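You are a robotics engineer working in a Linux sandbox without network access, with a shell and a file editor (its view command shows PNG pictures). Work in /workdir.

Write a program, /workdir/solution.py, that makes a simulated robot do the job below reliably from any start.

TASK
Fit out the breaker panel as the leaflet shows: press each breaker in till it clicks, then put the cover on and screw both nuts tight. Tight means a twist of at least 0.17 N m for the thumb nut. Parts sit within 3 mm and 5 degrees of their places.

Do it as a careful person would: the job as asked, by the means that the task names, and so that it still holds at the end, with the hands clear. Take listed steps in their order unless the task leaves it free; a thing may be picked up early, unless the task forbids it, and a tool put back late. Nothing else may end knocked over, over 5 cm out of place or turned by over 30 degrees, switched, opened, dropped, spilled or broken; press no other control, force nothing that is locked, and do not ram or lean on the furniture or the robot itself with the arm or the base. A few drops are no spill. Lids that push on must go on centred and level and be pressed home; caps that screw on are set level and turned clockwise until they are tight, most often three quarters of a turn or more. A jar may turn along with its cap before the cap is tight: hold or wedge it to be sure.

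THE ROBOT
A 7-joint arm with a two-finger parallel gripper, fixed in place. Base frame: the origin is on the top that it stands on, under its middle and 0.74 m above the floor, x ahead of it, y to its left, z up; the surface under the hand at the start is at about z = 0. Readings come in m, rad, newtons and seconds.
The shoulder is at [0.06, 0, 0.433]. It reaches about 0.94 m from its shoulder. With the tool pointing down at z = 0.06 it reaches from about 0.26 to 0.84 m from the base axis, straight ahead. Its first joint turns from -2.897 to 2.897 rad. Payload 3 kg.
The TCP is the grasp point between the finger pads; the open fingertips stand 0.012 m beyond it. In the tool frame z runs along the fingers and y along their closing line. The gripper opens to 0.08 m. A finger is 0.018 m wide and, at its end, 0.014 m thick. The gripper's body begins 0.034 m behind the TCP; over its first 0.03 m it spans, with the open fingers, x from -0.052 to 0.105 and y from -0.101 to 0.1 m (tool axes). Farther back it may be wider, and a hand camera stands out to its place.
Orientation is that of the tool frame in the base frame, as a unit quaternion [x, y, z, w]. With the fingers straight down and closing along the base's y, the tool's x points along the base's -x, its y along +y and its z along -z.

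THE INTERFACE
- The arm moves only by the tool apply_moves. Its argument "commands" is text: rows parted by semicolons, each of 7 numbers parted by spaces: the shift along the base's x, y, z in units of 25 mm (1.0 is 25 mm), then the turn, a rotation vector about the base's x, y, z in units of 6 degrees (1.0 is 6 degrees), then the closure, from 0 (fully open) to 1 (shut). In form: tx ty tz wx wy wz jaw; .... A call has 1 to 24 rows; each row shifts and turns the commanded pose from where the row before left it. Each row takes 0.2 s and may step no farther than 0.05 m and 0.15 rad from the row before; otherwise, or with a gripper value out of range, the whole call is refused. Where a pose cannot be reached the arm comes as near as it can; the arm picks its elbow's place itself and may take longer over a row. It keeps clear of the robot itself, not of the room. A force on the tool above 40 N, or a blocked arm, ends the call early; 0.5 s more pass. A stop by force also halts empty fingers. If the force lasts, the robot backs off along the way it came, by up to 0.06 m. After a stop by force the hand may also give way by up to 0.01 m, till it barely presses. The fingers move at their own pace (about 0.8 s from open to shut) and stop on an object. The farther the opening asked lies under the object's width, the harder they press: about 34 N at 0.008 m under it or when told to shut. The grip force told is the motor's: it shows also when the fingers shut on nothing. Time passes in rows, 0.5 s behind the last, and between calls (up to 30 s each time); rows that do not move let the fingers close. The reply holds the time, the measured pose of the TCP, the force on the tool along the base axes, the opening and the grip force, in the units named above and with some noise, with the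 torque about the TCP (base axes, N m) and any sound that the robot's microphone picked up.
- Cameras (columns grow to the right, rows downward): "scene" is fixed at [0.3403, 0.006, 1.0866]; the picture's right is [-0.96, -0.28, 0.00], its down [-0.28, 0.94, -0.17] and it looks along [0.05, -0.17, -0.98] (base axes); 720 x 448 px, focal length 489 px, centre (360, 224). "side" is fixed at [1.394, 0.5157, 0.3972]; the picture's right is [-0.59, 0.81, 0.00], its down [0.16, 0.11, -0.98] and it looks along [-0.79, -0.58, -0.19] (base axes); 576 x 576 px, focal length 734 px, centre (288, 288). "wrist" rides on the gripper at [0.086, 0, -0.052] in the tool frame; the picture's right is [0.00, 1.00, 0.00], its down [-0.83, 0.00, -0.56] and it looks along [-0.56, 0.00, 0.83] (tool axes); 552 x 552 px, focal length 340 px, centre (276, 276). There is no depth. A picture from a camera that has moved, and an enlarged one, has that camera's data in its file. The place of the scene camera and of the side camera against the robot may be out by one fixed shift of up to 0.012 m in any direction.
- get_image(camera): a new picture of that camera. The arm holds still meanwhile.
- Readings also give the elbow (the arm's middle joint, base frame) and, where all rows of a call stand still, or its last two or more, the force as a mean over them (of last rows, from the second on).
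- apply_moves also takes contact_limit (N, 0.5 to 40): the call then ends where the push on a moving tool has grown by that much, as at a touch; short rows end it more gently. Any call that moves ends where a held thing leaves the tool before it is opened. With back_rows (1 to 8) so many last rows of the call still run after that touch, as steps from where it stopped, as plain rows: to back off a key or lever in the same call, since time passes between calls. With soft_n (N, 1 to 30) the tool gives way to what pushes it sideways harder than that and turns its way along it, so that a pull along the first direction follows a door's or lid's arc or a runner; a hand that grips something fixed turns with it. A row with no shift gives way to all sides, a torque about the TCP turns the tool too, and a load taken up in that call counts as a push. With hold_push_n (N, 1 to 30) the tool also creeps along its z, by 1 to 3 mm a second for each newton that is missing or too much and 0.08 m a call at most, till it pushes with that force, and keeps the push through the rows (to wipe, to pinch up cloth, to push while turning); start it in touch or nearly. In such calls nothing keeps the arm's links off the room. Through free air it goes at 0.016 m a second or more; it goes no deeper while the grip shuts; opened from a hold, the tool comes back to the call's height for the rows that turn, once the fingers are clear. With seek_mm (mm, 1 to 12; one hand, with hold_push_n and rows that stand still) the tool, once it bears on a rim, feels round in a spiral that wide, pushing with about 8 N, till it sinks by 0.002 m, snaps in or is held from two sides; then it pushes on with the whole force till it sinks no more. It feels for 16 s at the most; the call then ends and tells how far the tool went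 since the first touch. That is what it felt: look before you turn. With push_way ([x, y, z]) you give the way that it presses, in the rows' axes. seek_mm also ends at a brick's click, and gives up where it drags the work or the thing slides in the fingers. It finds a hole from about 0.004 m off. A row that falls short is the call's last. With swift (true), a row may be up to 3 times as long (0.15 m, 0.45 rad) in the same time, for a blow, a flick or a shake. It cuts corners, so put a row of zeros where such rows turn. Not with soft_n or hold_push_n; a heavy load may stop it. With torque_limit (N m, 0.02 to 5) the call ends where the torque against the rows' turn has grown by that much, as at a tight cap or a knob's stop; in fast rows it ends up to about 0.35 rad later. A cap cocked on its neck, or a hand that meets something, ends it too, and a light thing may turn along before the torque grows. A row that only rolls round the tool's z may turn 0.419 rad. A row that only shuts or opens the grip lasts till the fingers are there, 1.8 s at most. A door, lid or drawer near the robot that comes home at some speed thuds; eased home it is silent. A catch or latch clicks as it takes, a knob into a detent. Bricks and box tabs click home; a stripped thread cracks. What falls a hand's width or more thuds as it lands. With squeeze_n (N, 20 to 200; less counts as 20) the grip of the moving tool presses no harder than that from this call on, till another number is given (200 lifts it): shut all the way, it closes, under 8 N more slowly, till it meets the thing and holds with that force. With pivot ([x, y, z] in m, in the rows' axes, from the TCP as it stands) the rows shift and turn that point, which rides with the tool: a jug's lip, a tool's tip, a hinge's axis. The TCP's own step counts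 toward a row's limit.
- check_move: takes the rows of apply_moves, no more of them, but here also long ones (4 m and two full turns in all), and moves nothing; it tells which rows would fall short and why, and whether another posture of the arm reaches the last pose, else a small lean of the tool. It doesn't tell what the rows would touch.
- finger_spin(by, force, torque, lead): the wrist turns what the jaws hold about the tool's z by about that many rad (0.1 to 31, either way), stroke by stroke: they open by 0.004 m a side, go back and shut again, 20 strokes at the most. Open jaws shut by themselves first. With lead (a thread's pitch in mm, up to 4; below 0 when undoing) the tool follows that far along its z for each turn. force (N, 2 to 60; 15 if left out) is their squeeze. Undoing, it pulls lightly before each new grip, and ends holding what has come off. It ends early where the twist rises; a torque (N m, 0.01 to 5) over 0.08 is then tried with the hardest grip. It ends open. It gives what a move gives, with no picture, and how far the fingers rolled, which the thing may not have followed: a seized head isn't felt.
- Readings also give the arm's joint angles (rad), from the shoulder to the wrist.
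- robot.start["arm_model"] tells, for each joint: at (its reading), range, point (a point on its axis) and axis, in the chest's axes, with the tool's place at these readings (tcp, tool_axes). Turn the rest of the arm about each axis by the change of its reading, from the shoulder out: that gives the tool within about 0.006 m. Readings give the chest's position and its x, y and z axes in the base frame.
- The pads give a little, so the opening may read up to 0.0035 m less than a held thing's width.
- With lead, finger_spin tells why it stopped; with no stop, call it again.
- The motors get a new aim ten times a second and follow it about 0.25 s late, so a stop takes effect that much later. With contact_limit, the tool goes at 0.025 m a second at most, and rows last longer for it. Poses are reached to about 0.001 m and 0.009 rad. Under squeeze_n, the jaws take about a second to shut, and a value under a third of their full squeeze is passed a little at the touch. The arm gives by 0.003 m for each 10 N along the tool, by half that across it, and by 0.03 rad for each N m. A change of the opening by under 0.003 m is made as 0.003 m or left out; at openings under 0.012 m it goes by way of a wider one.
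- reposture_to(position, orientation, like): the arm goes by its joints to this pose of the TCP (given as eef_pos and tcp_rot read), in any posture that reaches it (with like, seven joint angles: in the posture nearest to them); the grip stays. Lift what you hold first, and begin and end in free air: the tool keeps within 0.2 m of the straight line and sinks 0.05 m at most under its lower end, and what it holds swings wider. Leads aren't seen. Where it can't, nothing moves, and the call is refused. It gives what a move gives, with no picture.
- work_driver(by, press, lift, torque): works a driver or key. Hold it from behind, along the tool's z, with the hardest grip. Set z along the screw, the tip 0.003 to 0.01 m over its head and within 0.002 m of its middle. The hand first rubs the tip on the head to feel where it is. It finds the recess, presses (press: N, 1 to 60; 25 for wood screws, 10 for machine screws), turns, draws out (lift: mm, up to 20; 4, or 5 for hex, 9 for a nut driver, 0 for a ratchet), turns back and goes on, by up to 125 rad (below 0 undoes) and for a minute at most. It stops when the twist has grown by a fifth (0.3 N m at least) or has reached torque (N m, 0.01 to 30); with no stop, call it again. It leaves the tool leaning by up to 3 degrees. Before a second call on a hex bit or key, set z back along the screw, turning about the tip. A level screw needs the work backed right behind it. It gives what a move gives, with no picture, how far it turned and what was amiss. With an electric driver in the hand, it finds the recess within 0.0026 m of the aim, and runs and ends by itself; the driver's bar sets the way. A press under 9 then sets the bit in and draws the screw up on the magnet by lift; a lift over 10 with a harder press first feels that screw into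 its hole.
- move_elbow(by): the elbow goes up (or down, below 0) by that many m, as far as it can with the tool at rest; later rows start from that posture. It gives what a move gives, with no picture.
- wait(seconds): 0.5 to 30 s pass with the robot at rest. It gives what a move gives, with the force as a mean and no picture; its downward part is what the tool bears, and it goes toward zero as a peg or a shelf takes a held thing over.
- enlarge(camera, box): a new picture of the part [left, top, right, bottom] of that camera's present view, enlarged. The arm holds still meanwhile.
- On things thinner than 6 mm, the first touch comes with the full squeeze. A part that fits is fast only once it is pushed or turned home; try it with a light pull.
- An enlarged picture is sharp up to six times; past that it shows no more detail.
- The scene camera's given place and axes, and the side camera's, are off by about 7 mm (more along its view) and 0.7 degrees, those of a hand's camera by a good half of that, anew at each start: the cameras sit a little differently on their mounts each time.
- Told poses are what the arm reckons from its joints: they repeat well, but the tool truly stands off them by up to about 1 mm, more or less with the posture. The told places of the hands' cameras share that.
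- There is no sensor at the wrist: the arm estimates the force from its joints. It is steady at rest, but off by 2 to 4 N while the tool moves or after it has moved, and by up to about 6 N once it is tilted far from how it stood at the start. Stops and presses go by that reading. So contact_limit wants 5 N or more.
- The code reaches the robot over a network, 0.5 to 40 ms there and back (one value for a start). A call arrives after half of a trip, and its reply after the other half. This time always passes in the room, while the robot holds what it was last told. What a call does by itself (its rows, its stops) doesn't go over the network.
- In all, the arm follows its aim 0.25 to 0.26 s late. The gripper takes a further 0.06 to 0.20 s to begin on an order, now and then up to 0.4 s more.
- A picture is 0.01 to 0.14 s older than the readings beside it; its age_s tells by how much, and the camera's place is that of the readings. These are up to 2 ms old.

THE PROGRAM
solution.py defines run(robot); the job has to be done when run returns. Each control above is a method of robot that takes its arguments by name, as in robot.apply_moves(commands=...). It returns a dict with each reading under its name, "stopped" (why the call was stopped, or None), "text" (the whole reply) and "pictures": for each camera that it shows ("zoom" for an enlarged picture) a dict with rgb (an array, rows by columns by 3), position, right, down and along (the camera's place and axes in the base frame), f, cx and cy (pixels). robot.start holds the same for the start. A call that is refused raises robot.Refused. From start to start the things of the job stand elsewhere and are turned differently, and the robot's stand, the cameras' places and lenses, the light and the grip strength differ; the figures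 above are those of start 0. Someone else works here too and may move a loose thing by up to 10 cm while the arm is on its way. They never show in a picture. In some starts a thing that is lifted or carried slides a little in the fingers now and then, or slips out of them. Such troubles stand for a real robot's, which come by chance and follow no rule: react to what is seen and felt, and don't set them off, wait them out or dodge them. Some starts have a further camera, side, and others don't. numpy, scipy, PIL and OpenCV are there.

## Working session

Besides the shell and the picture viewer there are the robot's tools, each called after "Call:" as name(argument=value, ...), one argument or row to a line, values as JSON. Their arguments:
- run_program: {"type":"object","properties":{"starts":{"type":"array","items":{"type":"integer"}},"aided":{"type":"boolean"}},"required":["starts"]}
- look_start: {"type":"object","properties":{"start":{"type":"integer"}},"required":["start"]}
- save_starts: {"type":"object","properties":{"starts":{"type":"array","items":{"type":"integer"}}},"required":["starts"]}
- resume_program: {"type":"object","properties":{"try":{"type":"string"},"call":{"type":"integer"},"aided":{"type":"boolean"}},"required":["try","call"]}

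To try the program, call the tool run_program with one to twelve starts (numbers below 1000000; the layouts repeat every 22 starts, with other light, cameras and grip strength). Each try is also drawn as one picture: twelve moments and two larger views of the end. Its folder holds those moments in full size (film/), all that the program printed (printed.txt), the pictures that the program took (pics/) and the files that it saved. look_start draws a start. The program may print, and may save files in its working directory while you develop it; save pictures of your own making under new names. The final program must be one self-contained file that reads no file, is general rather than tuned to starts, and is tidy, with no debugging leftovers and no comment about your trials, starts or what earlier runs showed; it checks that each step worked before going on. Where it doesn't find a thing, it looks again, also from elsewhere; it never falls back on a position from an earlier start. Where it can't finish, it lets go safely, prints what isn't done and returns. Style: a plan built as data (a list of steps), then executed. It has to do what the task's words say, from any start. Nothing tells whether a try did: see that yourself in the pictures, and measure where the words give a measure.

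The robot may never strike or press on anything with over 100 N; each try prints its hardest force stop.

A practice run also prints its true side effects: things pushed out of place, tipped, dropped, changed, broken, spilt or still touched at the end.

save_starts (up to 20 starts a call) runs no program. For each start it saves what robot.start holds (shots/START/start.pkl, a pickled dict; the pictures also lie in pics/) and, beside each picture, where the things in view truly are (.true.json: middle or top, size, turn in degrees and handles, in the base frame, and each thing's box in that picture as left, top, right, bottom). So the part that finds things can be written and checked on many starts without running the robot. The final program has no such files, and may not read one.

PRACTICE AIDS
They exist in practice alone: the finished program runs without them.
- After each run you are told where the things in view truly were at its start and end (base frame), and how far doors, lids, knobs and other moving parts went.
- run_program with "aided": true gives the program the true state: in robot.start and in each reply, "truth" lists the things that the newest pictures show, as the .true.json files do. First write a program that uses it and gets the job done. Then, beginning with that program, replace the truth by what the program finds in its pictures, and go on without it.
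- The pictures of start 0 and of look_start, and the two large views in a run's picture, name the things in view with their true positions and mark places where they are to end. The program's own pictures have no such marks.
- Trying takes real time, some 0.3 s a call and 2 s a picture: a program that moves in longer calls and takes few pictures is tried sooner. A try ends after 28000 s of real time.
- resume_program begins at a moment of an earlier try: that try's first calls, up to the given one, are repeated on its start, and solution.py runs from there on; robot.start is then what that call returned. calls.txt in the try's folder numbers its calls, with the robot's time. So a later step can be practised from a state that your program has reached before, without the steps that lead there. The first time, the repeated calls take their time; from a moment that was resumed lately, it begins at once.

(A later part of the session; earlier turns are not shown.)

```bash
cd /workdir; cat src/e_arm.py src/f_hand.py src/g_grips.py
```

```text
# ---------------------------------------------------------------- clearances and the arm's geometry

FAR = 40 * MM            # clearances are not told apart beyond this
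FULL_GAP = 80 * MM
TIP = 12 * MM            # the fingertips beyond the TCP
CAMERA = shift(0.0864, 0, -0.052) @ turn(Y, -34.22 * DEG) @ turn(Z, np.pi / 2)
DOWN = turn(Y, np.pi)    # fingers straight down, the camera on the base's -x side
PALM = [box(-21, 21, -102, 102, -70, -35), box(-25, 25, -104, 106, -135, -70), box(-46, 46, -46, 46, -170, -100),
        box(-45, 45, -92, 0, -150, -105), box(-53, -29, -18, 18, -84, -45), box(74, 108, -16, 16, -86, -48),
        box(25, 80, -10, 10, -102, -72)]
FIXTURES = [box(-1500, 1500, -1500, 1500, -100, 0), box(-1500, 1500, -1500, 1500, 930, 1000),     # table, cameras
            box(-210, 152, -122, 236, 0, 103), box(-100, 138, -100, 100, 100, 245),                # pedestal, foot
            box(-15, 135, -75, 75, 245, 500), box(-205, -125, 155, 235, 100, 1000)]                # column, pole


def fingers(gap, widest=None):
    """The two fingers at this gap, or all that they sweep between it and the widest."""
    inner, outer = gap / MM / 2, (widest or gap) / MM / 2
    return [box(-half, half, *sorted((side * (inner + near_side), side * (outer + far_side))), z0, z1)
            for side in (-1, 1) for half, near_side, far_side, z0, z1 in
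            ((9, 0, 14.5, -7, 9), (6.5, 0, 14.5, 9, TIP / MM), (10.5, 8, 26, -35, -7))]


def spread(solids):
    """Boxes as poses of their middles and half sizes."""
    solids = np.asarray(solids)
    poses = np.tile(np.eye(4), (len(solids), 1, 1))
    poses[:, :3, 3] = solids.mean(1)
    return poses, (solids[:, 1] - solids[:, 0]) / 2


class Obstacles:
    """Boxes in the room, given as (pose, boxes)."""

    def __init__(self, things):
        self.poses = np.concatenate([pose @ spread(solids)[0] for pose, solids in things])
        self.half = np.concatenate([spread(solids)[1] for _, solids in things])

    def distances(self, points):
        local = np.einsum("nki,kij->nkj", points[:, None] - self.poses[:, :3, 3], self.poses[:, :3, :3])
        return np.linalg.norm(np.maximum(np.abs(local) - self.half, 0), axis=2)

    def clearance(self, poses, solids, grip=np.eye(4)):
        """For each pose, how far at least the boxes that ride on it stay from the obstacles."""
        poses = np.reshape(poses, (-1, 4, 4))
        if len(poses) > 400:
            return np.concatenate([self.clearance(poses[k:k + 400], solids, grip) for k in range(0, len(poses), 400)])
        own, half = spread(solids)
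        riding = (poses[:, None] @ (grip @ own)).reshape(-1, 4, 4)
        half = np.tile(half, (len(poses), 1))
        mine, theirs = np.nonzero(self.distances(riding[:, :3, 3]) < np.linalg.norm(half, axis=1)[:, None] + FAR)
        a, b, back = half[mine], self.half[theirs], riding[mine, :3, :3].transpose(0, 2, 1)
        axes = back @ self.poses[theirs, :3, :3]
        gone = np.einsum("nij,nj->ni", back, self.poses[theirs, :3, 3] - riding[mine, :3, 3])
        size = np.abs(axes)
        gaps = [np.abs(gone) - a - np.einsum("nij,nj->ni", size, b),
                np.abs(np.einsum("nij,ni->nj", axes, gone)) - b - np.einsum("nij,ni->nj", size, a)]
        for i, j, k in ((0, 1, 2), (1, 2, 0), (2, 0, 1)):
            reach = (a[:, [j]] * size[:, k] + a[:, [k]] * size[:, j]
                     + np.roll(b, -1, 1) * np.roll(size[:, i], -2, 1) + np.roll(b, -2, 1) * np.roll(size[:, i], -1, 1))
            gap = np.abs(gone[:, [k]] * axes[:, j] - gone[:, [j]] * axes[:, k]) - reach
            length = np.sqrt(np.maximum(1 - axes[:, i] ** 2, 1e-9))
            gaps.append(np.where(length > 0.01, gap / length, -1))
        result = np.full(len(poses), FAR)
        np.minimum.at(result, mine // len(own), np.hstack(gaps).max(1))
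        return result


class Arm:
    """Forward and inverse kinematics, for many postures at a time."""

    def __init__(self, start):
        model = start["arm_model"]
        chest = frame(start["chest position"], np.transpose(start["chest axes"]))
        self.rest = np.array(model["at"])
        self.low, self.high = np.transpose(model["range"]) + [[0.1], [-0.1]]
        self.low[3] = 0.62      # short of the outstretched elbow
        self.points = carry(chest, model["point"])
        self.axes = np.array([unit(chest[:3, :3] @ axis) for axis in model["axis"]])
        self.tool = chest @ frame(model["tcp"], Rotation.from_matrix(np.transpose(model["tool_axes"])).as_matrix())
        elbow, wrist, flange = self.points[[3, 4, 6]]
        hinge, forearm, side, spindle = self.axes[3:]
        head = flange + (wrist - flange) @ spindle * spindle
        balls = [(3, elbow + k * hinge, 0.07) for k in (-0.05, 0.05)]
        balls += [(4, wrist - k * forearm, 0.065) for k in (0.36, 0.29, 0.22)]
        balls += [(4, wrist - k * forearm + 0.07 * side, 0.058) for k in (0.15, 0.08, 0)]
        balls += [(5, wrist, 0.06), (5, (wrist + head) / 2, 0.058)]
        balls += [(5, head + k * spindle, 0.052) for k in (-0.04, 0.03)]
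        self.ball_links, self.ball_centres, self.ball_radii = map(np.array, zip(*balls))

    def links(self, joints):
        changes = np.reshape(joints, (-1, 7)) - self.rest
        turns = Rotation.from_rotvec((changes[..., None] * self.axes).reshape(-1, 3)).as_matrix().reshape(-1, 7, 3, 3)
        links = np.tile(np.eye(4), (len(changes), 7, 1, 1))
        links[..., :3, :3] = turns
        links[..., :3, 3] = self.points - np.einsum("nkij,kj->nki", turns, self.points)
        for k in range(1, 7):
            links[:, k] = links[:, k - 1] @ links[:, k]
        return links

    def tools(self, joints):
        return self.links(joints)[:, 6] @ self.tool

    def clearance(self, joints, obstacles):
        links = self.links(joints)[:, self.ball_links]
        centres = np.einsum("nkij,kj->nki", links[..., :3, :3], self.ball_centres) + links[..., :3, 3]
        gaps = obstacles.distances(centres.reshape(-1, 3)).min(1).reshape(len(links), -1) - self.ball_radii
        return gaps.min(1)

    def spare_reach(self, tools):
        """How much farther the wrist could be from the shoulder, at these poses of the tool."""
        shoulder, elbow, wrist = self.points[[1, 3, 4]]
        lever = carry(inverse(self.tool), wrist)
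        x, y, z = np.einsum("nji,nj->in", tools[:, :3, :3], shoulder - tools[:, :3, 3])
        needed = np.hypot(np.hypot(x, y) - np.hypot(*lever[:2]), z - lever[2])
        return np.linalg.norm(elbow - shoulder) + np.linalg.norm(wrist - elbow) - needed

    def strain(self, joints):
        """How awkward postures are: near a stop, or with the elbow swung out."""
        room = np.minimum(joints - self.low, self.high - joints)
        return (np.maximum(1 - room / 0.35, 0) ** 2).sum(-1) + 0.6 * joints[..., 2] ** 2

    def solve(self, goals, seeds, steps=60, relax=1.0):
        """Postures for the goals, and whether each is reached; relax draws them to easy ones."""
        joints = np.array(seeds, float).reshape(-1, 7)
        goals = np.reshape(goals, (-1, 4, 4))
        for step in range(steps + 1):
            links = self.links(joints)
            tools = links[:, 6] @ self.tool
            swing = rotation_vector(goals[:, :3, :3] @ tools[:, :3, :3].transpose(0, 2, 1))
            error = np.hstack([goals[:, :3, 3] - tools[:, :3, 3], 0.25 * swing])
            if step == steps:
                return joints, np.linalg.norm(error, axis=1) < 0.5 * MM
            axes = np.einsum("nkij,kj->nki", links[..., :3, :3], self.axes)
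            points = np.einsum("nkij,kj->nki", links[..., :3, :3], self.points) + links[..., :3, 3]
            slopes = np.dstack([np.cross(axes, tools[:, None, :3, 3] - points), 0.25 * axes])
            wish = 0.3 * (np.maximum(self.low + 0.35 - joints, 0) - np.maximum(joints - self.high + 0.35, 0))
            wish[:, 2] -= 0.1 * joints[:, 2]
            wish *= relax * (step < steps - 12)
            free = np.ones_like(joints)
            for _ in range(2):
                moving = slopes * free[..., None]
                rest = error - np.einsum("nki,nk->ni", moving, wish)
                square = moving.transpose(0, 2, 1) @ moving + 1e-4 * np.eye(6)
                change = free * wish + (moving @ np.linalg.solve(square, rest[..., None]))[..., 0]
                free *= ~((joints <= self.low) & (change < 0) | (joints >= self.high) & (change > 0))
            change /= np.maximum(np.abs(change).max(1, keepdims=True) / 0.35, 1)
            joints = np.clip(joints + change, self.low, self.high)

    def postures(self, goals, obstacles, room=15 * MM, onward=()):
        """The easiest clear posture for each goal and its strain, which is infinite where there is none.

        Each of the onward lists holds poses that must lie a small move of the joints away.
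        """
        goals = np.reshape(goals, (-1, 4, 4))
        seeds = np.array([(-0.2 * roll, 0.3, 0, 2.2, roll, bend, spin) for spin in (-2.3, 0.7)
                          for roll, bend in ((0, 0.4), (-1.4, 0.9), (1.4, 0.9), (-2.6, 0.3), (2.6, 0.3))])
        count, seeds = len(seeds), np.tile(seeds, (len(goals), 1, 1))
        wrists = goals[:, :3, 3] - 0.2 * goals[:, :3, 2] - self.points[0]
        seeds[..., 0] += np.arctan2(wrists[:, 1], wrists[:, 0])[:, None]
        joints, reached = self.solve(np.repeat(goals, count, 0), seeds, 50)
        strain = np.where(reached & (self.clearance(joints, obstacles) > room), self.strain(joints), np.inf)
        for poses in onward:
            some = np.flatnonzero(np.isfinite(strain))
            if len(some):
                ends, reached = self.solve(np.asarray(poses)[some // count], joints[some], 14, 0)
                change = np.abs(ends - joints[some]).max(1)
                reached &= (change < 0.8) & (self.clearance(ends, obstacles) > room)
                strain[some] += np.where(reached, 3 * np.maximum(change - 0.3, 0), np.inf)
        strain = strain.reshape(-1, count)
        return joints.reshape(-1, count, 7)[np.arange(len(goals)), strain.argmin(1)], strain.min(1)


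# ---------------------------------------------------------------- moving and looking

HOVER = 75 * MM          # this far back from a grip, the wrist camera looks right at it
ROOM = 25 * MM           # kept round the arm on its longer ways
LOAD_ROOM = 12 * MM      # and round what it carries
BRINK = 0.18             # a part that falls farther inside the table's edge than this stays on the table
GIVE = 0.33 * MM         # of the arm for each newton


@dataclass
class Load:
    part: object
    pose: np.ndarray     # in the tool's frame
    taken: object        # the hold by which it was picked up


class Hand:
    """The robot's controls in terms of poses."""

    def __init__(self, robot):
        self.robot = robot
        self.arm = Arm(robot.start)
        self.random = np.random.default_rng(0)
        self.mount = np.eye(4)      # the wrist camera's true place against its told one
        self.cast = np.zeros(3)     # and the tint that it gives to grey
        self.closure = 0.0
        self.load = None
        self.clicks = 0
        self.note(robot.start)
        told = View(robot.start["pictures"]["wrist"]).told @ inverse(CAMERA)
        self.bias = shift(*self.pose[:3, 3] - told[:3, 3])      # between the camera's told place and the tool's

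    def note(self, reply):
        self.reply = reply
        self.pose = frame(reply["eef_pos"], Rotation.from_quat(reply["tcp_rot"]).as_matrix())
        self.joints = np.array(reply["joint angles"], float)
        self.gap = float(reply["finger_gap"])
        self.force = np.array(reply["ft_force"], float)
        sounds = reply.get("text", "").partition("heard:")[2].partition("\n")[0]
        self.clicks += "snap" in sounds or "click" in sounds
        return reply.get("stopped")

    def check(self, reply):
        """Note a reply and make sure that the load is still held; tells why the call was stopped, if it was."""
        stopped = self.note(reply)
        if self.load and stopped:
            self.note(self.robot.wait(seconds=0.6))
        if self.load and ("left the tool" in (stopped or "") or self.gap < self.load.taken.grip.width - 6 * MM):
            load, self.load = self.load, None
            load.part.pose = self.pose @ load.pose
            raise Lost(load.part, "has fallen")
        return stopped

    def send(self, steps, **options):
        """Run rows, each a shift and a rotation vector; tells why they were stopped, if they were."""
        rows = [" ".join(f"{value:.4f}" for value in (*step[:3] / (25 * MM), *step[3:] / (6 * DEG), self.closure))
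                for step in steps]
        for first in range(0, len(rows), 24):
            stopped = self.check(self.robot.apply_moves(commands="; ".join(rows[first:first + 24]), **options))
            if stopped:
                return stopped
        return None

    def move(self, goal, stride=15 * MM, **options):
        """Go straight to the goal."""
        way = offset(self.pose, goal)
        count = int(max(np.linalg.norm(way[:3]) / stride, np.linalg.norm(way[3:]) / 0.08)) + 1
        return self.send([way / count] * count + [np.zeros(6)], **options)

    def lower(self, goal, stride):
        """Go to the goal or till something is touched; tells how high over the goal the tool then is."""
        for _ in range(3):
            before = self.pose
            if not self.move(goal, stride, contact_limit=6) or near(self.pose, before, 2 * MM, 1) or near(self.pose, goal, 4 * MM, 1):
                break
        return self.pose[2, 3] - goal[2, 3]

    def ease(self):
        """Rise by as much as the arm has given under its push."""
        self.send([np.r_[max(self.force[2], 0) * GIVE * Z, 0, 0, 0], np.zeros(6)])

    def open(self, gap=FULL_GAP):
        self.closure = float(np.clip(1 - gap / FULL_GAP, 0, 1))
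        self.load = None
        self.send([np.zeros(6)] * 3)

    def shut(self, squeeze=200):
        self.closure = 1.0
        self.send([np.zeros(6)] * 4, squeeze_n=squeeze)

    def clearance(self, joints, obstacles):
        tools = self.arm.tools(joints)
        room = np.minimum(self.arm.clearance(joints, obstacles), obstacles.clearance(tools, PALM + fingers(self.gap)))
        if self.load:
            room = np.minimum(room, obstacles.clearance(tools, self.load.part.shape.hull, self.load.pose) * ROOM / LOAD_ROOM)
        return room

    def waypoints(self, ends, obstacles):
        """Clear postures that may lie on a way between two, which come first."""
        tools, blend = self.arm.tools(ends), np.linspace(*ends, 7)[1:6]
        inward = -np.c_[tools[:, :2, 3], np.zeros(2)]
        raised = [self.arm.solve([shift(*(rise * Z + pull * way)) @ tool for tool, way in zip(tools, inward)], ends, 20, 0)[0]
                  for rise, pull in ((0.04, 0), (0.1, 0), (0.1, 0.1), (0.2, 0.1), (0.3, -0.2), (0.02, 0), (0.065, 0))]
        shares = self.random.random((40, 1))
        scattered = [a + shares * (b - a) + self.random.normal(0, 0.2, (40, 7)) * self.random.random((40, 1)) * 2
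                     for a, b in raised[1:4:2]]
        straight = [between(*tools, share) for share in np.arange(1, 6) / 6]
        series = [shift(z=rise) @ straight for rise in (0, 0.015, 0.04)]
        for rise, places in product((0.01, 0.04), (straight, tools[[1] * 5])):
            series.append([frame(place[:3, 3] + rise * Z, tool[:3, :3]) for place, tool in zip(places, self.arm.tools(blend))])
        direct = [self.arm.solve(goals, blend, 20, 0)[0] for goals in series]
        nodes = np.clip(np.concatenate(raised + direct + scattered), self.arm.low, self.arm.high)
        return np.concatenate([ends, nodes[self.clearance(nodes, obstacles) > min(ROOM, self.clearance(ends, obstacles).min())]])

    def route(self, goal, obstacles, depth):
        """Postures from here to the goal posture, with clear ways between them."""
        ends = np.array([self.joints, goal])
        tools, tight, nodes = self.arm.tools(ends), self.clearance(ends, obstacles), self.waypoints(ends, obstacles)
        lengths = 0.2 + np.linalg.norm((nodes[:, None] - nodes) * [1, 1.5, 1, 1, 0.5, 0.5, 0.3], axis=2)
        if self.load:      # is carried low and well inside the table, as it may fall
            track = np.array([self.arm.tools(way)[:, :3, 3].reshape(*lengths.shape, 3)
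                              for way in np.linspace(nodes[:, None], nodes[None], 5)])
            lengths += 8 * np.linalg.norm(np.diff(track, axis=0), axis=3).sum(0)
            lengths *= 1 + (12 * np.maximum(track[..., 2] - 0.1, 0) + 30 * np.maximum(BRINK - depth(track), 0)).mean(0)
        clear = {}

        def passable(a, b):
            if (a, b) not in clear:
                way = np.linspace(nodes[a], nodes[b], int(np.abs(nodes[b] - nodes[a]).max() / 0.03) + 2)
                gone = np.linalg.norm(self.arm.tools(way)[:, None, :3, 3] - tools[:, :3, 3], axis=2)
                needed = np.minimum(ROOM, (tight - 2 * MM + 0.08 * gone).min(1))
                clear[a, b] = (self.clearance(way, obstacles) > needed).all()
            lengths[a, b] *= clear[a, b]
            return clear[a, b]

        for _ in range(400):
            before, path = dijkstra(lengths, indices=0, return_predecessors=True)[1], [1]
            while path[0] > 0:
                path.insert(0, before[path[0]])
            if path[0] < 0:
                break
            if all(passable(a, b) for a, b in zip(path, path[1:])):
                return nodes[path]
        raise Trouble("no clear way for the arm")

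    def reposture(self, joints, halvings=4):
        """Go to a posture that is not far off, in smaller steps where the arm declines that."""
        tool = self.arm.tools(joints)[0]
        try:
            stopped = self.check(self.robot.reposture_to(position=tool[:3, 3].tolist(), like=joints.tolist(),
                                                         orientation=Rotation.from_matrix(tool[:3, :3]).as_quat().tolist()))
        except self.robot.Refused as refusal:
            dbg('Refused', halvings, self.joints, joints) if halvings < 3 else None
            if not halvings:
                raise Trouble(f"the arm declines its way: {refusal}") from None
            self.reposture((self.joints + joints) / 2, halvings - 1)
            return self.reposture(joints, halvings - 1)
        if stopped:
            raise Trouble(f"the arm was stopped on its way: {stopped}")

    def travel(self, goal, obstacles, depth=None):
        """Go to a posture round the obstacles; with a load slowly, and minding its depth inside the table's edges."""
        path = self.route(goal, obstacles, depth)
        for a, b in zip(path, path[1:]):
            count = (np.abs(b - a) / [0.5, 0.5, 0.5, 0.5, 1, 1, 1.5]).max()
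            if self.load:
                track = self.arm.tools(np.linspace(a, b, 9))[:, :3, 3]
                count = max(count, np.linalg.norm(np.diff(track, axis=0), axis=1).sum() / (35 * MM))
            for joints in np.linspace(a, b, int(count) + 2)[1:]:
                self.reposture(joints)

    def view(self, picture):
        """A picture from the wrist, which also tells the tool's pose more finely than the readings do."""
        view = View(picture, self.cast)
        view.told = self.bias @ view.told
        view.pose = view.told @ self.mount
        self.pose = view.told @ inverse(CAMERA)
        view.blinds = [(self.pose, [solid + [[-1.5 * MM], [1.5 * MM]] for solid in fingers(self.gap)])]
        return view

    def look(self):
        return self.view(self.robot.get_image(camera="wrist")["pictures"]["wrist"])

    def zoom(self, wide, point, size):
        """An enlargement of the wide view, of a square of this size round a point."""
        half = np.clip(size / 2 * wide.scale(point), wide.size[0] / 12, wide.size.min() / 2)
        middle = np.clip(wide.project(point), half, wide.size - half)
        square = [int(round(value)) for value in (*(middle - half), *(middle + half))]
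        return self.view(self.robot.enlarge(camera="wrist", box=square)["pictures"]["zoom"])


# ---------------------------------------------------------------- grips

@dataclass
class Grip:
    pose: np.ndarray     # of the tool, in the part's frame
    width: float
    cost: float = 0.0
    play: float = 14 * MM

    @property
    def opening(self):
        return min(self.width + self.play, FULL_GAP)

    @property
    def hand(self):
        return PALM + fingers(self.width, self.opening)


def pinches(shape, solid, axis, middle, step, turns=10, penalty=0.0, room=1.4 * MM):
    """Grips on the two faces of a box across one axis, with the pads well on them and the hand clear of the part."""
    others = [k for k in range(3) if k != axis]
    centre, width = solid.mean(0), solid[1, axis] - solid[0, axis]
    ticks = [centre[k] + step * np.arange(-n, n + 1) for k in others
             for n in [int(((solid[1, k] - solid[0, k]) / 2 + 3 * MM) / step)]]
    places = np.tile(centre, (len(ticks[0]) * len(ticks[1]), 1))
    places[:, others] = list(product(*ticks))
    closing, first = np.eye(3)[axis], np.eye(3)[others[0]]
    axes = [np.array([np.cross(side * closing, along), side * closing, along]).T for side in (-1, 1)
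            for along in (turn(closing, angle * DEG)[:3, :3] @ first for angle in range(0, 360, turns))]
    poses = np.array([frame(place, each) for place in places for each in axes])
    pad = np.array([(x, 0, z) for x in np.linspace(-7.5, 7.5, 6) for z in np.linspace(-6, 10, 6)]) * MM
    spots = np.einsum("nij,kj->nki", poses[:, :3, :3], pad) + poses[:, None, :3, 3]
    share = ((spots > solid[0]) & (spots < solid[1])).all(2).mean(1)
    lever = np.linalg.norm((poses[:, :3, 3] - middle)[:, others], axis=1)
    cost = penalty + 1.5 * (1 - share) + 15 * lever
    keep = np.flatnonzero(share >= 0.4)
    hand = PALM + fingers(width + 2 * room + 0.2 * MM, Grip(np.eye(4), width).opening)
    keep = keep[Obstacles([(np.eye(4), shape.hull)]).clearance(poses[keep], hand) > room]
    return [Grip(poses[k], width, cost[k]) for k in keep]


@cache
def grips(kind, fine=False):
    """All ways to hold a loose part of this kind; a breaker's lie closer together if fine is set."""
    if kind == "nut":
        ways = [(yaw, lean, back) for yaw in range(0, 360, 10) for lean in range(-30, 31, 5) for back in (5.5, 7.5, 10, 12)]
        ways += [(yaw, side * lean, back) for yaw in range(0, 360, 15) for lean in range(40, 181, 10) for side in (-1, 1)
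                 for back in (5.5, 7.5, 9.5)]
        return [Grip(shift(z=9 * MM) @ turn(Z, yaw * DEG) @ turn(Y, lean * DEG) @ shift(z=back * MM) @ DOWN, 2 * NUT_RADIUS,
                     min(lean ** 2 / 600, 2) + 0.1 * (back - 5.5) + 0.5 * (back > 11)) for yaw, lean, back in ways]
    if kind == "cover":
        handle, middle = COVER.solids[-1], np.array([0, HANDLE_Y, 0.012])
        return [grip for axis in (0, 1) for grip in pinches(COVER, handle, axis, middle, 2.5 * MM, 10, 1 - axis, 3 * MM)]
    shape, middle = BREAKERS[kind], np.array([0, 0, 0.03])
    half = shape.solids[0][1, 0] / MM
    turns = 5 if fine else 15
    found = pinches(shape, box(-half, half, -22, 22, 52, 65), 1, middle, 2.5 * MM, min(turns, 10))
    found += pinches(shape, box(-half, half, -38, 38, 3, 51), 1, middle, 6 * MM, turns, 1.5)
    found += pinches(shape, box(-half, half, -38, 38, 3, 52), 0, middle, 10 * MM, 15, 0.3)
    for y0, y1, top in ((-36, -22, 52), (22, 36, 52), (-22, -3, 65), (5, 22, 65)):
        found += pinches(shape, box(-half, half, y0, y1, 0, top), 2, middle, 4 * MM, turns, 0.3)
    return found
```

```bash
cd /workdir; cat src/h_parts.py src/j_bench.py
```

```text
# ---------------------------------------------------------------- finding and following the loose parts

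@cache
def skin(kind):
    """Points on a part's surface, their normals scaled by area, and which of them are coloured."""
    if kind == "nut":
        ways = np.array([(np.cos(angle), np.sin(angle), 0) for angle in np.arange(16) * np.pi / 8])
        bands = [(6.5, 14, 11 * Z), (10, 14, 15 * Z), (12.1, 11.5, 24 * ways), (12.1, 6.5, 24 * ways),
                 (10, 4, -20 * Z), (5, 0, -6 * Z), (6.5, 2, 10 * ways)]
        points = np.concatenate([ways * radius + z * Z for radius, z, _ in bands])
        normals = np.concatenate([normal + 0 * ways for _, _, normal in bands])
        return points * MM, normals * MM ** 2, np.ones(len(points), bool)
    if kind == "cover":
        pieces = [(box(*STICKER, 2, 2.1), 7 * MM, True), (box(-121, 40, -80, -24, 2, 2.1), 18 * MM, False),
                  (box(-121, 121, 24, 80, 2, 2.1), 18 * MM, False)]
    else:
        pieces = zip(SHAPES[kind].solids, (11 * MM, 6 * MM), (False, True))
    points, normals, coloured = [], [], []
    for solid, step, colour in pieces:
        counts = np.maximum(np.round((solid[1] - solid[0]) / step), 1)
        cell = (solid[1] - solid[0]) / counts
        for axis, side in [(2, 1)] if kind == "cover" else product(range(3), (0, 1)):
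            ticks = [[solid[side, k]] if k == axis else solid[0, k] + (np.arange(counts[k]) + 0.5) * cell[k] for k in range(3)]
            for point in product(*ticks):
                points.append(point)
                normals.append(np.eye(3)[axis] * (2 * side - 1) * cell.prod() / cell[axis])
                coloured.append(colour)
    return np.array(points), np.array(normals), np.array(coloured)


@cache
def rests(kind):
    """The poses in which a part may be let go on the table, with its middle over the origin; upright comes first.

    The hand can't turn a nut by a full quarter turn, so the nut falls the last bit by itself.
    """
    turns = [np.eye(4)] + ([turn(axis, angle * DEG) for axis in (Y, X) for angle in (-90, 90)] if kind in POLES
                           else [turn(Y, angle * DEG) for angle in (15, 105)])
    shape = SHAPES[kind]
    points = np.concatenate([corners(solid) for solid in shape.hull])
    return [shift(*-carry(each, shape.middle)[:2], -carry(each, points)[:, 2].min()) @ each for each in turns]


def colour_cast(views, panel):
    """The tint that the camera gives to the panel's grey walls and tray."""
    points = carry(panel, [(x, y, z) for x in np.linspace(-0.09, 0.09, 9) for y, z in
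                           ((-0.02, TRAY_Z), (0, TRAY_Z), (-0.0781, 0.04), (-0.0749, 0.04), (0.0749, 0.04), (0.0781, 0.04))])
    tints = [view.read(view.tint, view.project(points))[view.shows(points, [(panel, PANEL.solids)])] for view in views]
    return np.median(np.concatenate(tints), 0) * [0, 1, 1]


def exposure(view, kind, poses, blinds):
    """For each pose: the pixels of the part's skin points, the areas that they show, and those with nothing in the way."""
    points, normals, _ = skin(kind)
    spots = np.einsum("nij,kj->nki", poses[:, :3, :3], points) + poses[:, None, :3, 3]
    eyes = np.einsum("nji,nj->ni", poses[:, :3, :3], view.eye - poses[:, :3, 3])[:, None] + 0 * points
    depths = np.maximum((spots - view.eye) @ view.pose[:3, 2], 0.01)
    free = np.maximum(((eyes - points) * normals).sum(2), 0) * view.focal ** 2 / depths ** 3
    facing = free > 0
    free[facing] *= ~hidden(np.broadcast_to(points, eyes.shape)[facing], eyes[facing], SHAPES[kind].solids[:3])
    shown = free.copy()
    shown[free > 0] *= view.shows(spots[free > 0], blinds)
    return view.project(spots), shown, free


def likeness(view, kind, poses, blinds, sliver=3):
    """For each pose: how well the picture's colours suit the part, its share in sight, and its coloured area.

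    A colour of which fewer pixels should show than a sliver has gets the benefit of the doubt.
    """
    pixels, shown, free = exposure(view, kind, poses, blinds)
    coloured = skin(kind)[2]
    shares = [((view.read(view.colours[name], pixels) * shown)[:, which].sum(1) + sliver) / (shown[:, which].sum(1) + sliver)
              for name, which in ((kind, coloured), ("body", ~coloured)) if which.any()]
    return np.min(shares, 0), shown.sum(1) / (free.sum(1) + 1e-9), shown[:, coloured].sum(1)


def right_way_round(views, kind, pose, blinds):
    """A breaker's pose or its half turn, whichever suits its rivets, screws and toggle windows; and how clearly."""
    half, poles = SHAPES[kind].solids[0][1, 0] / MM, (np.arange(POLES[kind]) - (POLES[kind] - 1) / 2) * PITCH / MM
    marks = [((x, y, 44), (1, 1, 0)) for x in (-half, half) for y in (27, -12)]
    marks += [((x + aside, -30 + along, 52.5), (0.25, 0, 0)) for x in poles for aside, along in product((-1.8, 1.8), repeat=2)]
    marks += [((x + aside, 9.5, 65), (-0.3, 0, 0)) for x in poles for aside in (-2, 2)]
    points, weights = np.array([mark[0] for mark in marks]) * MM, np.array([mark[1] for mark in marks])
    here, there, evidence = carry(pose, points), carry(pose, points * [1, -1, 1]), 0
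    for view in views:
        seen = np.logical_and(*(view.shows(spots, [(pose, SHAPES[kind].solids), *blinds]) for spots in (here, there)))
        evidence += ((view.read(view.tint, view.project(here)) - view.read(view.tint, view.project(there))) * weights)[seen].sum()
    return (pose if evidence >= 0 else pose @ turn(Z, np.pi)), abs(evidence)


def refine(view, kind, area, pose, blinds):
    """A part's pose fitted to the picture, with a merit from its edges, its colours and the size of its blob."""
    slack = leeway(0.01, 0.25 if kind in POLES else 1e-3, 1 * MM)
    found = fit([view], SHAPES[kind], pose, slack, blinds, 5 * MM)
    if kind in POLES:
        other, clearness = right_way_round([view], kind, found.pose, blinds)
        found = fit([view], SHAPES[kind], other if clearness > 0.3 else found.pose, slack, blinds, 2 * MM)
    (suits,), (share,), (size,) = likeness(view, kind, found.pose[None], blinds)
    merit = found.support * suits * min(size / area, area / (size + 1e-9)) ** 0.5 * ramp(share, 0.1, 0.4)
    if kind == "nut":
        hole, *face = view.read(view.tint, view.project(carry(found.pose, [(0, 0, NUT_HEIGHT), *skin(kind)[0][:16]])))[:, LIGHT]
        merit *= ramp(np.median(face) - hole, 0, 0.25) * ramp(size / area, 0.55, 0.8)
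    return merit, found.pose


def explain(view, kind, blob, level, blinds):
    """The part of this kind, resting on that level, that best explains a blob of its colour, with its merit."""
    centre, area = blob
    points, _, coloured = skin(kind)
    ways = product(rests(kind)[::2], range(0, 360, 10)) if kind in POLES else [(rests(kind)[0], 0)]
    poses = np.array([shift(z=level) @ turn(Z, yaw * DEG) @ rest for rest, yaw in ways])
    anchors = poses[:, :3, :3] @ points[coloured].mean(0) + poses[:, :3, 3]
    aims = view.on_level(np.tile(centre, (len(poses), 1)), anchors[:, 2:])
    poses[:, :3, 3] += aims - anchors
    for _ in range(2):
        pixels, shown, free = exposure(view, kind, poses, blinds)
        weights = (shown + 1e-3 * free + 1e-9)[:, coloured, None]
        poses[:, :3, 3] += aims - view.on_level((pixels[:, coloured] * weights).sum(1) / weights.sum(1), anchors[:, 2:])
    suits, _, expected = likeness(view, kind, poses, blinds)
    score = suits * np.minimum(expected / area, area / (expected + 1e-9)) ** 0.5
    best = 0.0, poses[0]
    for k in np.argsort(-score)[:6]:
        if score[k] > max(0.5, score.max() - 0.2) and best[0] < 0.75:
            best = max(best, refine(view, kind, area, poses[k], blinds), key=lambda entry: entry[0])
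    return best


def blobs(view, kind):
    """Middles and areas of the patches of this kind's colour that are about as big as a breaker's cap or a nut."""
    bridge = max(3, int(2 * MM * view.scale(view.on_level(view.size / 2, 0.02))) | 1)
    mask = cv2.morphologyEx((view.colours[kind] > 0.5).astype(np.uint8), cv2.MORPH_CLOSE, np.ones((bridge, bridge), np.uint8))
    _, _, stats, centres = cv2.connectedComponentsWithStats(mask)
    found = [(centre + 0.5, area) for centre, area in zip(centres[1:], stats[1:, cv2.CC_STAT_AREA]) if area > 30]
    return [(centre, area) for centre, area in found
            if 100 < area / (MM * view.scale(view.on_level(centre, 0.02))) ** 2 < 8000]


@dataclass
class Sight:
    """One view of something coloured."""
    view: View
    blob: tuple


def crossing(sights):
    """The point nearest to the sight lines, and the farthest that one of them passes from it."""
    eyes = np.array([sight.view.eye for sight in sights])
    ways = np.array([unit(sight.view.on_level(sight.blob[0], -1) - sight.view.eye) for sight in sights])
    across = np.eye(3) - ways[:, :, None] * ways[:, None]
    point = np.linalg.solve(across.sum(0) + 1e-9 * np.eye(3), np.einsum("nij,nj->i", across, eyes))
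    return point, np.linalg.norm(np.einsum("nij,nj->ni", across, point - eyes), axis=1).max()


def groupings(sights):
    """The sets of sights, from different views, that may show one and the same thing; the largest first."""
    groups = []
    for count in (3, 2):
        for group in combinations(sights, count):
            apart_views = len({id(sight.view) for sight in group}) == count
            known = any(all(any(sight is other for other in larger) for sight in group) for larger in groups)
            if apart_views and not known and crossing(group)[1] < 10 * MM:
                groups.append(group)
    return groups


def centred(sights, kind, poses, blinds):
    """The poses shifted so that their colour shows where the blobs are, and how well they then explain these."""
    coloured, point = skin(kind)[2], crossing(sights)[0]
    slopes = np.hstack([(sight.view.project(point + MM * np.eye(3)) - sight.view.project(point)) / MM for sight in sights])
    misses = []
    for sight in sights:
        pixels, shown, free = exposure(sight.view, kind, poses, blinds)
        weights = (shown + 1e-3 * free + 1e-9)[:, coloured, None]
        misses.append(sight.blob[0] - (pixels[:, coloured] * weights).sum(1) / weights.sum(1))
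    poses = poses.copy()
    poses[:, :3, 3] += np.hstack(misses) @ np.linalg.pinv(slopes)
    return poses, suiting(sights, kind, poses, blinds)


def suiting(sights, kind, poses, blinds):
    """For each pose, how well it explains the colours and the sizes of the blobs."""
    scores = []
    for sight in sights:
        suits, _, expected = likeness(sight.view, kind, poses, blinds)
        scores.append(suits * np.minimum(expected / sight.blob[1], sight.blob[1] / (expected + 1e-9)) ** 0.5)
    return np.mean(scores, 0)


def distinct(poses, scores, angle, count):
    """The best of the poses, no two of them turned alike."""
    chosen = []
    for pose in poses[np.argsort(-scores)[:40 * count]]:
        if len(chosen) < count and all(apart(pose, other)[1] > angle for other in chosen):
            chosen.append(pose)
    return np.array(chosen)


def tumbled(views, sights, kind, blinds):
    """The pose, however the part lies, that best explains blobs seen from several sides, with its merit."""
    points, _, coloured = skin(kind)
    spot, random = points[coloured].mean(0), np.random.default_rng(0)
    poses = np.array([frame(crossing(sights)[0], axes) @ shift(*-spot) for axes in Rotation.random(2000, random).as_matrix()])
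    for spread in (9 * DEG, 4 * DEG, 2 * DEG):
        poses, scores = centred(sights, kind, poses, blinds)
        poses = np.array([pose @ shift(*spot) @ twist(np.r_[0, 0, 0, swing]) @ shift(*-spot)
                          for pose in distinct(poses, scores, 20 * DEG, 24)
                          for swing in [np.zeros(3), *random.normal(0, spread, (20, 3))]])
    poses, scores = centred(sights, kind, poses, blinds)
    if scores.max() < 0.5:
        return 0.0, poses[0]
    slack, results = leeway(10 * MM, 8 * DEG, 10 * MM, 8 * DEG), []
    for pose in distinct(poses, scores, 20 * DEG, 16):
        found = fit(views, SHAPES[kind], pose, slack, blinds, (10 if kind == "cover" else 3) * MM)
        if kind in POLES:
            found = fit(views, SHAPES[kind], right_way_round(views, kind, found.pose, blinds)[0], slack, blinds, 2 * MM)
        results.append((found.support * suiting(sights, kind, found.pose[None], blinds)[0], found))
    merit, found = max(results, key=lambda result: result[0])
    dbg('    tumbled', scores.max(), sorted([round(float(result[0]), 2) for result in results])[::-1][:8], found.support, found.points)
    return merit, settled(views, kind, found.pose, blinds)


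def settled(views, kind, pose, blinds):
    """The pose fitted once more; it is made level if the pictures agree with that."""
    shape = SHAPES[kind]
    free = fit(views, shape, pose, leeway(5 * MM, 4 * DEG, 5 * MM, 4 * DEG), blinds, 2 * MM)
    up = max((side * axis for axis in free.pose[:3, :3].T[2 * (kind == "nut"):] for side in (-1, 1)), key=lambda axis: axis[2])
    if up[2] < np.cos((15 if kind == "nut" else 1 if kind == "cover" else 5) * DEG):
        return free.pose
    upright = nudged(free.pose @ shift(*shape.middle), np.r_[0, 0, 0, np.cross(up, Z)]) @ shift(*-shape.middle)
    level = fit(views, shape, upright, leeway(5 * MM, 4 * DEG, 5 * MM, 0.05 * DEG), blinds, 2 * MM)
    return level.pose if level.support > free.support - 0.08 else free.pose


# ---------------------------------------------------------------- what is known of the table

@dataclass(eq=False)
class Part:
    kind: str
    pose: np.ndarray
    quality: float = 0.0       # of the sighting that gave the pose
    seen: int = 0              # the number of the last picture that showed it
    doubts: int = 0            # pictures since then that should have shown it
    fitted: bool = False
    astray: bool = False       # it does not lie flat on the table, so one picture does not tell its pose

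    @property
    def shape(self):
        return SHAPES[self.kind]

    @property
    def middle(self):
        return carry(self.pose, self.shape.middle)


class Bench:
    """The panel, the leaflet and the parts, as they were last seen."""

    def __init__(self):
        self.panel = np.eye(4)
        self.sighted = self.panel        # the panel as the wrist camera sees it from the arm's present posture
        self.leaflet = None
        self.cover_rest = []             # the block under the cover, once the cover is off it
        self.bumps = []                  # where something unseen was felt
        self.parts = []
        self.pictures = 0
        self.edges = None                # of the table, as the equations of lines

    @property
    def level(self):
        return self.panel[2, 3]

    def loose(self, kind):
        return [part for part in self.parts if part.kind == kind and not part.fitted]

    def part_in(self, seat):
        return next((part for part in self.parts if near(part.pose, self.panel @ seat, 10 * MM, np.pi)), None)

    def intruders(self):
        """The loose parts that lie in the panel or on it."""
        return [part for part in self.parts if not part.fitted
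                and (np.abs(carry(inverse(self.panel), part.middle)[:2]) < PANEL.hull[4][1, :2]).all()]

    def missing(self):
        return [kind for kind, count in KIT.items() if sum(part.kind == kind for part in self.parts) < count]

    def surroundings(self):
        """The leaflet, the wall behind it, and the ends of the table, where other work stands."""
        if self.leaflet is None:
            leaflet, hull = self.panel @ shift(y=0.11) @ LEAFLET_LEAN, [box(-400, 400, -4, 307, -150, 4)]
        else:
            leaflet, hull = self.leaflet, LEAFLET.hull
        wall = carry(inverse(self.panel) @ leaflet, (0, 0.303, 0))[1] / MM + 20
        return [(leaflet, hull), (self.panel, [box(-1500, 1500, wall, 900, 0, 1000), box(390, 1500, -150, 900, 0, 56),
                                               box(560, 1500, -150, 900, 0, 280), box(-1500, -500, -100, 900, 0, 60)])]

    def obstacles(self, *without, table=True):
        parts = [(part.pose, part.shape.hull) for part in self.parts if part not in without]
        return Obstacles([(np.eye(4), FIXTURES[0 if table else 1:]), (self.panel, PANEL.hull),
                          *self.surroundings(), *self.cover_rest, *self.bumps, *parts])

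    def blinds(self, *without):
        """What may hide things from a camera."""
        things = [(np.eye(4), FIXTURES[2:]), (self.panel, PANEL.solids[:5])]
        things += [] if self.leaflet is None else [(self.leaflet, LEAFLET.solids)]
        return things + [(part.pose, part.shape.solids) for part in self.parts if part not in without]

    def on_table(self, point, slack=0.0):
        """Whether a point lies where the kit's parts can be: before the wall and short of the other work."""
        x, y, _ = carry(inverse(self.panel), point)
        return -0.48 < x < 0.34 + slack and -0.48 < y < 0.3

    def depth(self, points):
        """How far inside the table's edges points lie."""
        return -(points[..., :2] @ self.edges[:, :2].T + self.edges[:, 2]).max(-1)

    def trace_table(self, views):
        """Find the table's edges: its top reaches as far as it looks the way it does round the panel and the parts."""
        ticks = np.arange(-0.6, 0.5, 0.01)
        points = carry(self.panel, [(x, y, 0) for x in ticks for y in ticks])
        known = np.array([np.zeros(3), *carry(self.panel, corners(PANEL.hull[4])), *(part.middle for part in self.parts)])
        self.edges = ConvexHull(known[:, :2]).equations
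        among = self.depth(points) > 0
        seen = np.array([view.shows(points, self.blinds()) for view in views])
        tints = np.array([view.read(view.tint, view.project(points)) for view in views])
        alike = seen & (np.abs(tints - np.median(tints[seen & among], 0)) < (0.55, 0.3, 0.15)).all(2)
        mask = (among | (2 * alike.sum(0) > seen.sum(0))).reshape(len(ticks), -1).astype(np.uint8)
        labels = cv2.connectedComponents(cv2.morphologyEx(mask, cv2.MORPH_OPEN, np.ones((5, 5), np.uint8)))[1].ravel()
        top = points[np.isin(labels, labels[among & (labels > 0)])]
        self.edges = ConvexHull(np.r_[known, top][:, :2]).equations

    def may_lie(self, kind, pose):
        """Whether a part at this pose on the table would stay out of the panel."""
        return Obstacles([(self.panel, PANEL.hull[:5])]).clearance(pose, SHAPES[kind].hull)[0] > -6 * MM

    def take_in(self, view, enlarge, kinds):
        """Bring these kinds of part up to date from a wrist picture; enlarge(point, size) gives a closer view."""
        self.pictures += 1
        for kind in kinds:
            if kind == "cover":
                self.follow_cover(view)
                continue
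            for blob in blobs(view, kind):
                self.follow_blob(view, kind, blob, enlarge)
            for part in self.loose(kind):
                if part.seen < self.pictures:
                    self.follow_edges(view, part)
        self.weed_out()

    def weed_out(self):
        """Forget the less certain of two parts in one place, and those that the kit has too few of."""
        kept = []
        for part in sorted(self.parts, key=lambda part: (not part.fitted, part.doubts, -part.seen, -part.quality)):
            double = any(np.linalg.norm(part.middle - other.middle) < 12 * MM and "cover" not in (part.kind, other.kind)
                         for other in kept)
            if part.fitted or not double and sum(other.kind == part.kind for other in kept) < KIT[part.kind]:
                kept.append(part)
        self.parts = kept

    def follow_edges(self, view, part):
        """Confirm, doubt or forget a part that its colour did not show."""
        blinds, sharpness = self.blinds(part), view.scale(part.middle)
        (suits,), (share,), _ = likeness(view, part.kind, part.pose[None], blinds, (9 * MM * sharpness) ** 2)
        if share < 0.6 or sharpness < 700 or unit(view.eye - part.middle)[2] < 0.25:
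            return
        found = fit([view], part.shape, part.pose, leeway(5 * MM, 0.1 if part.kind in POLES else 1e-3, 1 * MM), blinds)
        if suits < 0.3:
            self.parts.remove(part)
        elif suits < 0.6 or found.support < (0.45 if part.astray else 0.6):
            part.doubts += 1
        elif sharpness > 1300:
            part.pose, part.seen, part.doubts = found.pose, self.pictures, 0

    def owner(self, view, kind, pixel):
        """The known part of this kind whose colour should show at the pixel."""
        points, _, coloured = skin(kind)
        misses = {part: np.linalg.norm(view.project(carry(part.pose, points[coloured])) - pixel, axis=1).min()
                  / view.scale(part.middle) for part in self.parts if part.kind == kind}
        return min((part for part in misses if misses[part] < 10 * MM), key=misses.get, default=None)

    def follow_blob(self, view, kind, blob, enlarge):
        part = self.owner(view, kind, blob[0])
        blinds = self.blinds(part)
        spot = view.on_level(blob[0], 0.06 if kind in POLES else 0.009)
        if part.fitted if part else not (self.on_table(spot) and view.shows(spot[None], blinds)[0]):
            return
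        merit, pose = refine(view, kind, blob[1], part.pose, blinds) if part else (0.0, None)
        if merit < 0.6 and not (part and part.astray):
            merit, pose = max((merit + 0.05, pose), explain(view, kind, blob, self.level, blinds), key=lambda entry: entry[0])
        if merit < 0.3:
            return
        middle = carry(pose, SHAPES[kind].middle)
        sharpness = view.scale(middle)
        known = part and near(part.pose, pose, 5 * MM, 8 * DEG)
        if not known and (part and part.astray or not self.may_lie(kind, pose)):
            return
        if not known and sharpness < 2000:
            close = enlarge(middle, 0.16 if kind in POLES else 0.08)
            sharpness = close.scale(middle)
            points, _, coloured = skin(kind)
            expected = close.project(carry(pose, points[coloured].mean(0)))
            blob = min(blobs(close, kind), key=lambda each: np.linalg.norm(each[0] - expected) / each[1] ** 0.5, default=None)
            if blob is None:
                return
            merit, pose = refine(close, kind, blob[1], pose, blinds)
            if merit < 0.7:
                merit, pose = max((merit, pose), explain(close, kind, blob, self.level, blinds), key=lambda entry: entry[0])
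        if not known and merit < 0.5:
            return
        if part is None:
            part = Part(kind, pose)
            self.parts.append(part)
        quality = merit * min(sharpness, 2000) / 2000
        if not known or quality > 0.7 * part.quality:
            part.pose, part.quality = pose, quality
        part.seen, part.doubts = self.pictures, 0

    def strays(self, view, kind):
        """The blobs of this kind's colour that belong to no known part, nor to the leaflet."""
        alike = [other for other in KIT if view.colours[other] is view.colours[kind]]
        leaflet = [] if self.leaflet is None else [(self.leaflet, LEAFLET.solids)]
        return [blob for blob in blobs(view, kind) for spot in [view.on_level(blob[0], self.level + 0.03)]
                if self.on_table(spot, 0.15 * (kind == "cover")) and view.shows(spot[None], leaflet)[0]
                and not any(self.owner(view, other, blob[0]) for other in alike)]

    def make_out(self, views, kind):
        """Add the part of this kind that these views, taken from several sides, show in any pose; gives it or None."""
        sights = [Sight(view, blob) for view in views for blob in self.strays(view, kind)]
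        groups = [group for group in groupings(sights) if -5 * MM < crossing(group)[0][2] - self.level < 0.16]
        dbg('   groups', len(sights), [(len(group), crossing(group)[0].round(3)) for group in groups])
        merit, pose = max((tumbled(views, group, kind, self.blinds()) for group in groups[:4]),
                          key=lambda entry: entry[0], default=(0, None))
        if merit < 0.42:
            return None
        flat_down = any(pose[2, :3] @ rest[2, :3] > 0.9995 and abs(pose[2, 3] - self.level - rest[2, 3]) < 2 * MM for rest in rests(kind))
        self.parts.append(Part(kind, pose, 1.0, self.pictures, astray=not flat_down))
        dbg('   made out', kind, merit, flat_down, self.parts[-1].middle, np.degrees(np.arccos(min(1, pose[2, 2]))))
        return self.parts[-1]

    def follow_cover(self, view):
        part = next((part for part in self.parts if part.kind == "cover"), None)
        blinds = self.blinds(part)
        if part and (part.fitted or view.shows(carry(part.pose, COVER.edges).mean(1), blinds).mean() < 0.5):
            return
        found = search([view], COVER, part.pose, leeway(0.01, 0.05, 3 * MM, 1 * DEG), blinds, (4,)) if part else Fit(np.eye(4))
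        around = carry(self.panel, (0.25, 0, 0))
        if found.support < 0.75 and view.shows(around[None])[0] and not (part and part.astray):
            found = best_fit([found, find_cover(view, around, blinds)])
        if found.support > 0.6 and found.points > 150:
            if part is None:
                part = Part("cover", found.pose)
                self.parts.append(part)
            if found.support > min(0.8, part.quality) or not near(found.pose, part.pose, 20 * MM, 10 * DEG):
                part.pose, part.quality = found.pose, found.support
            part.seen = self.pictures
```

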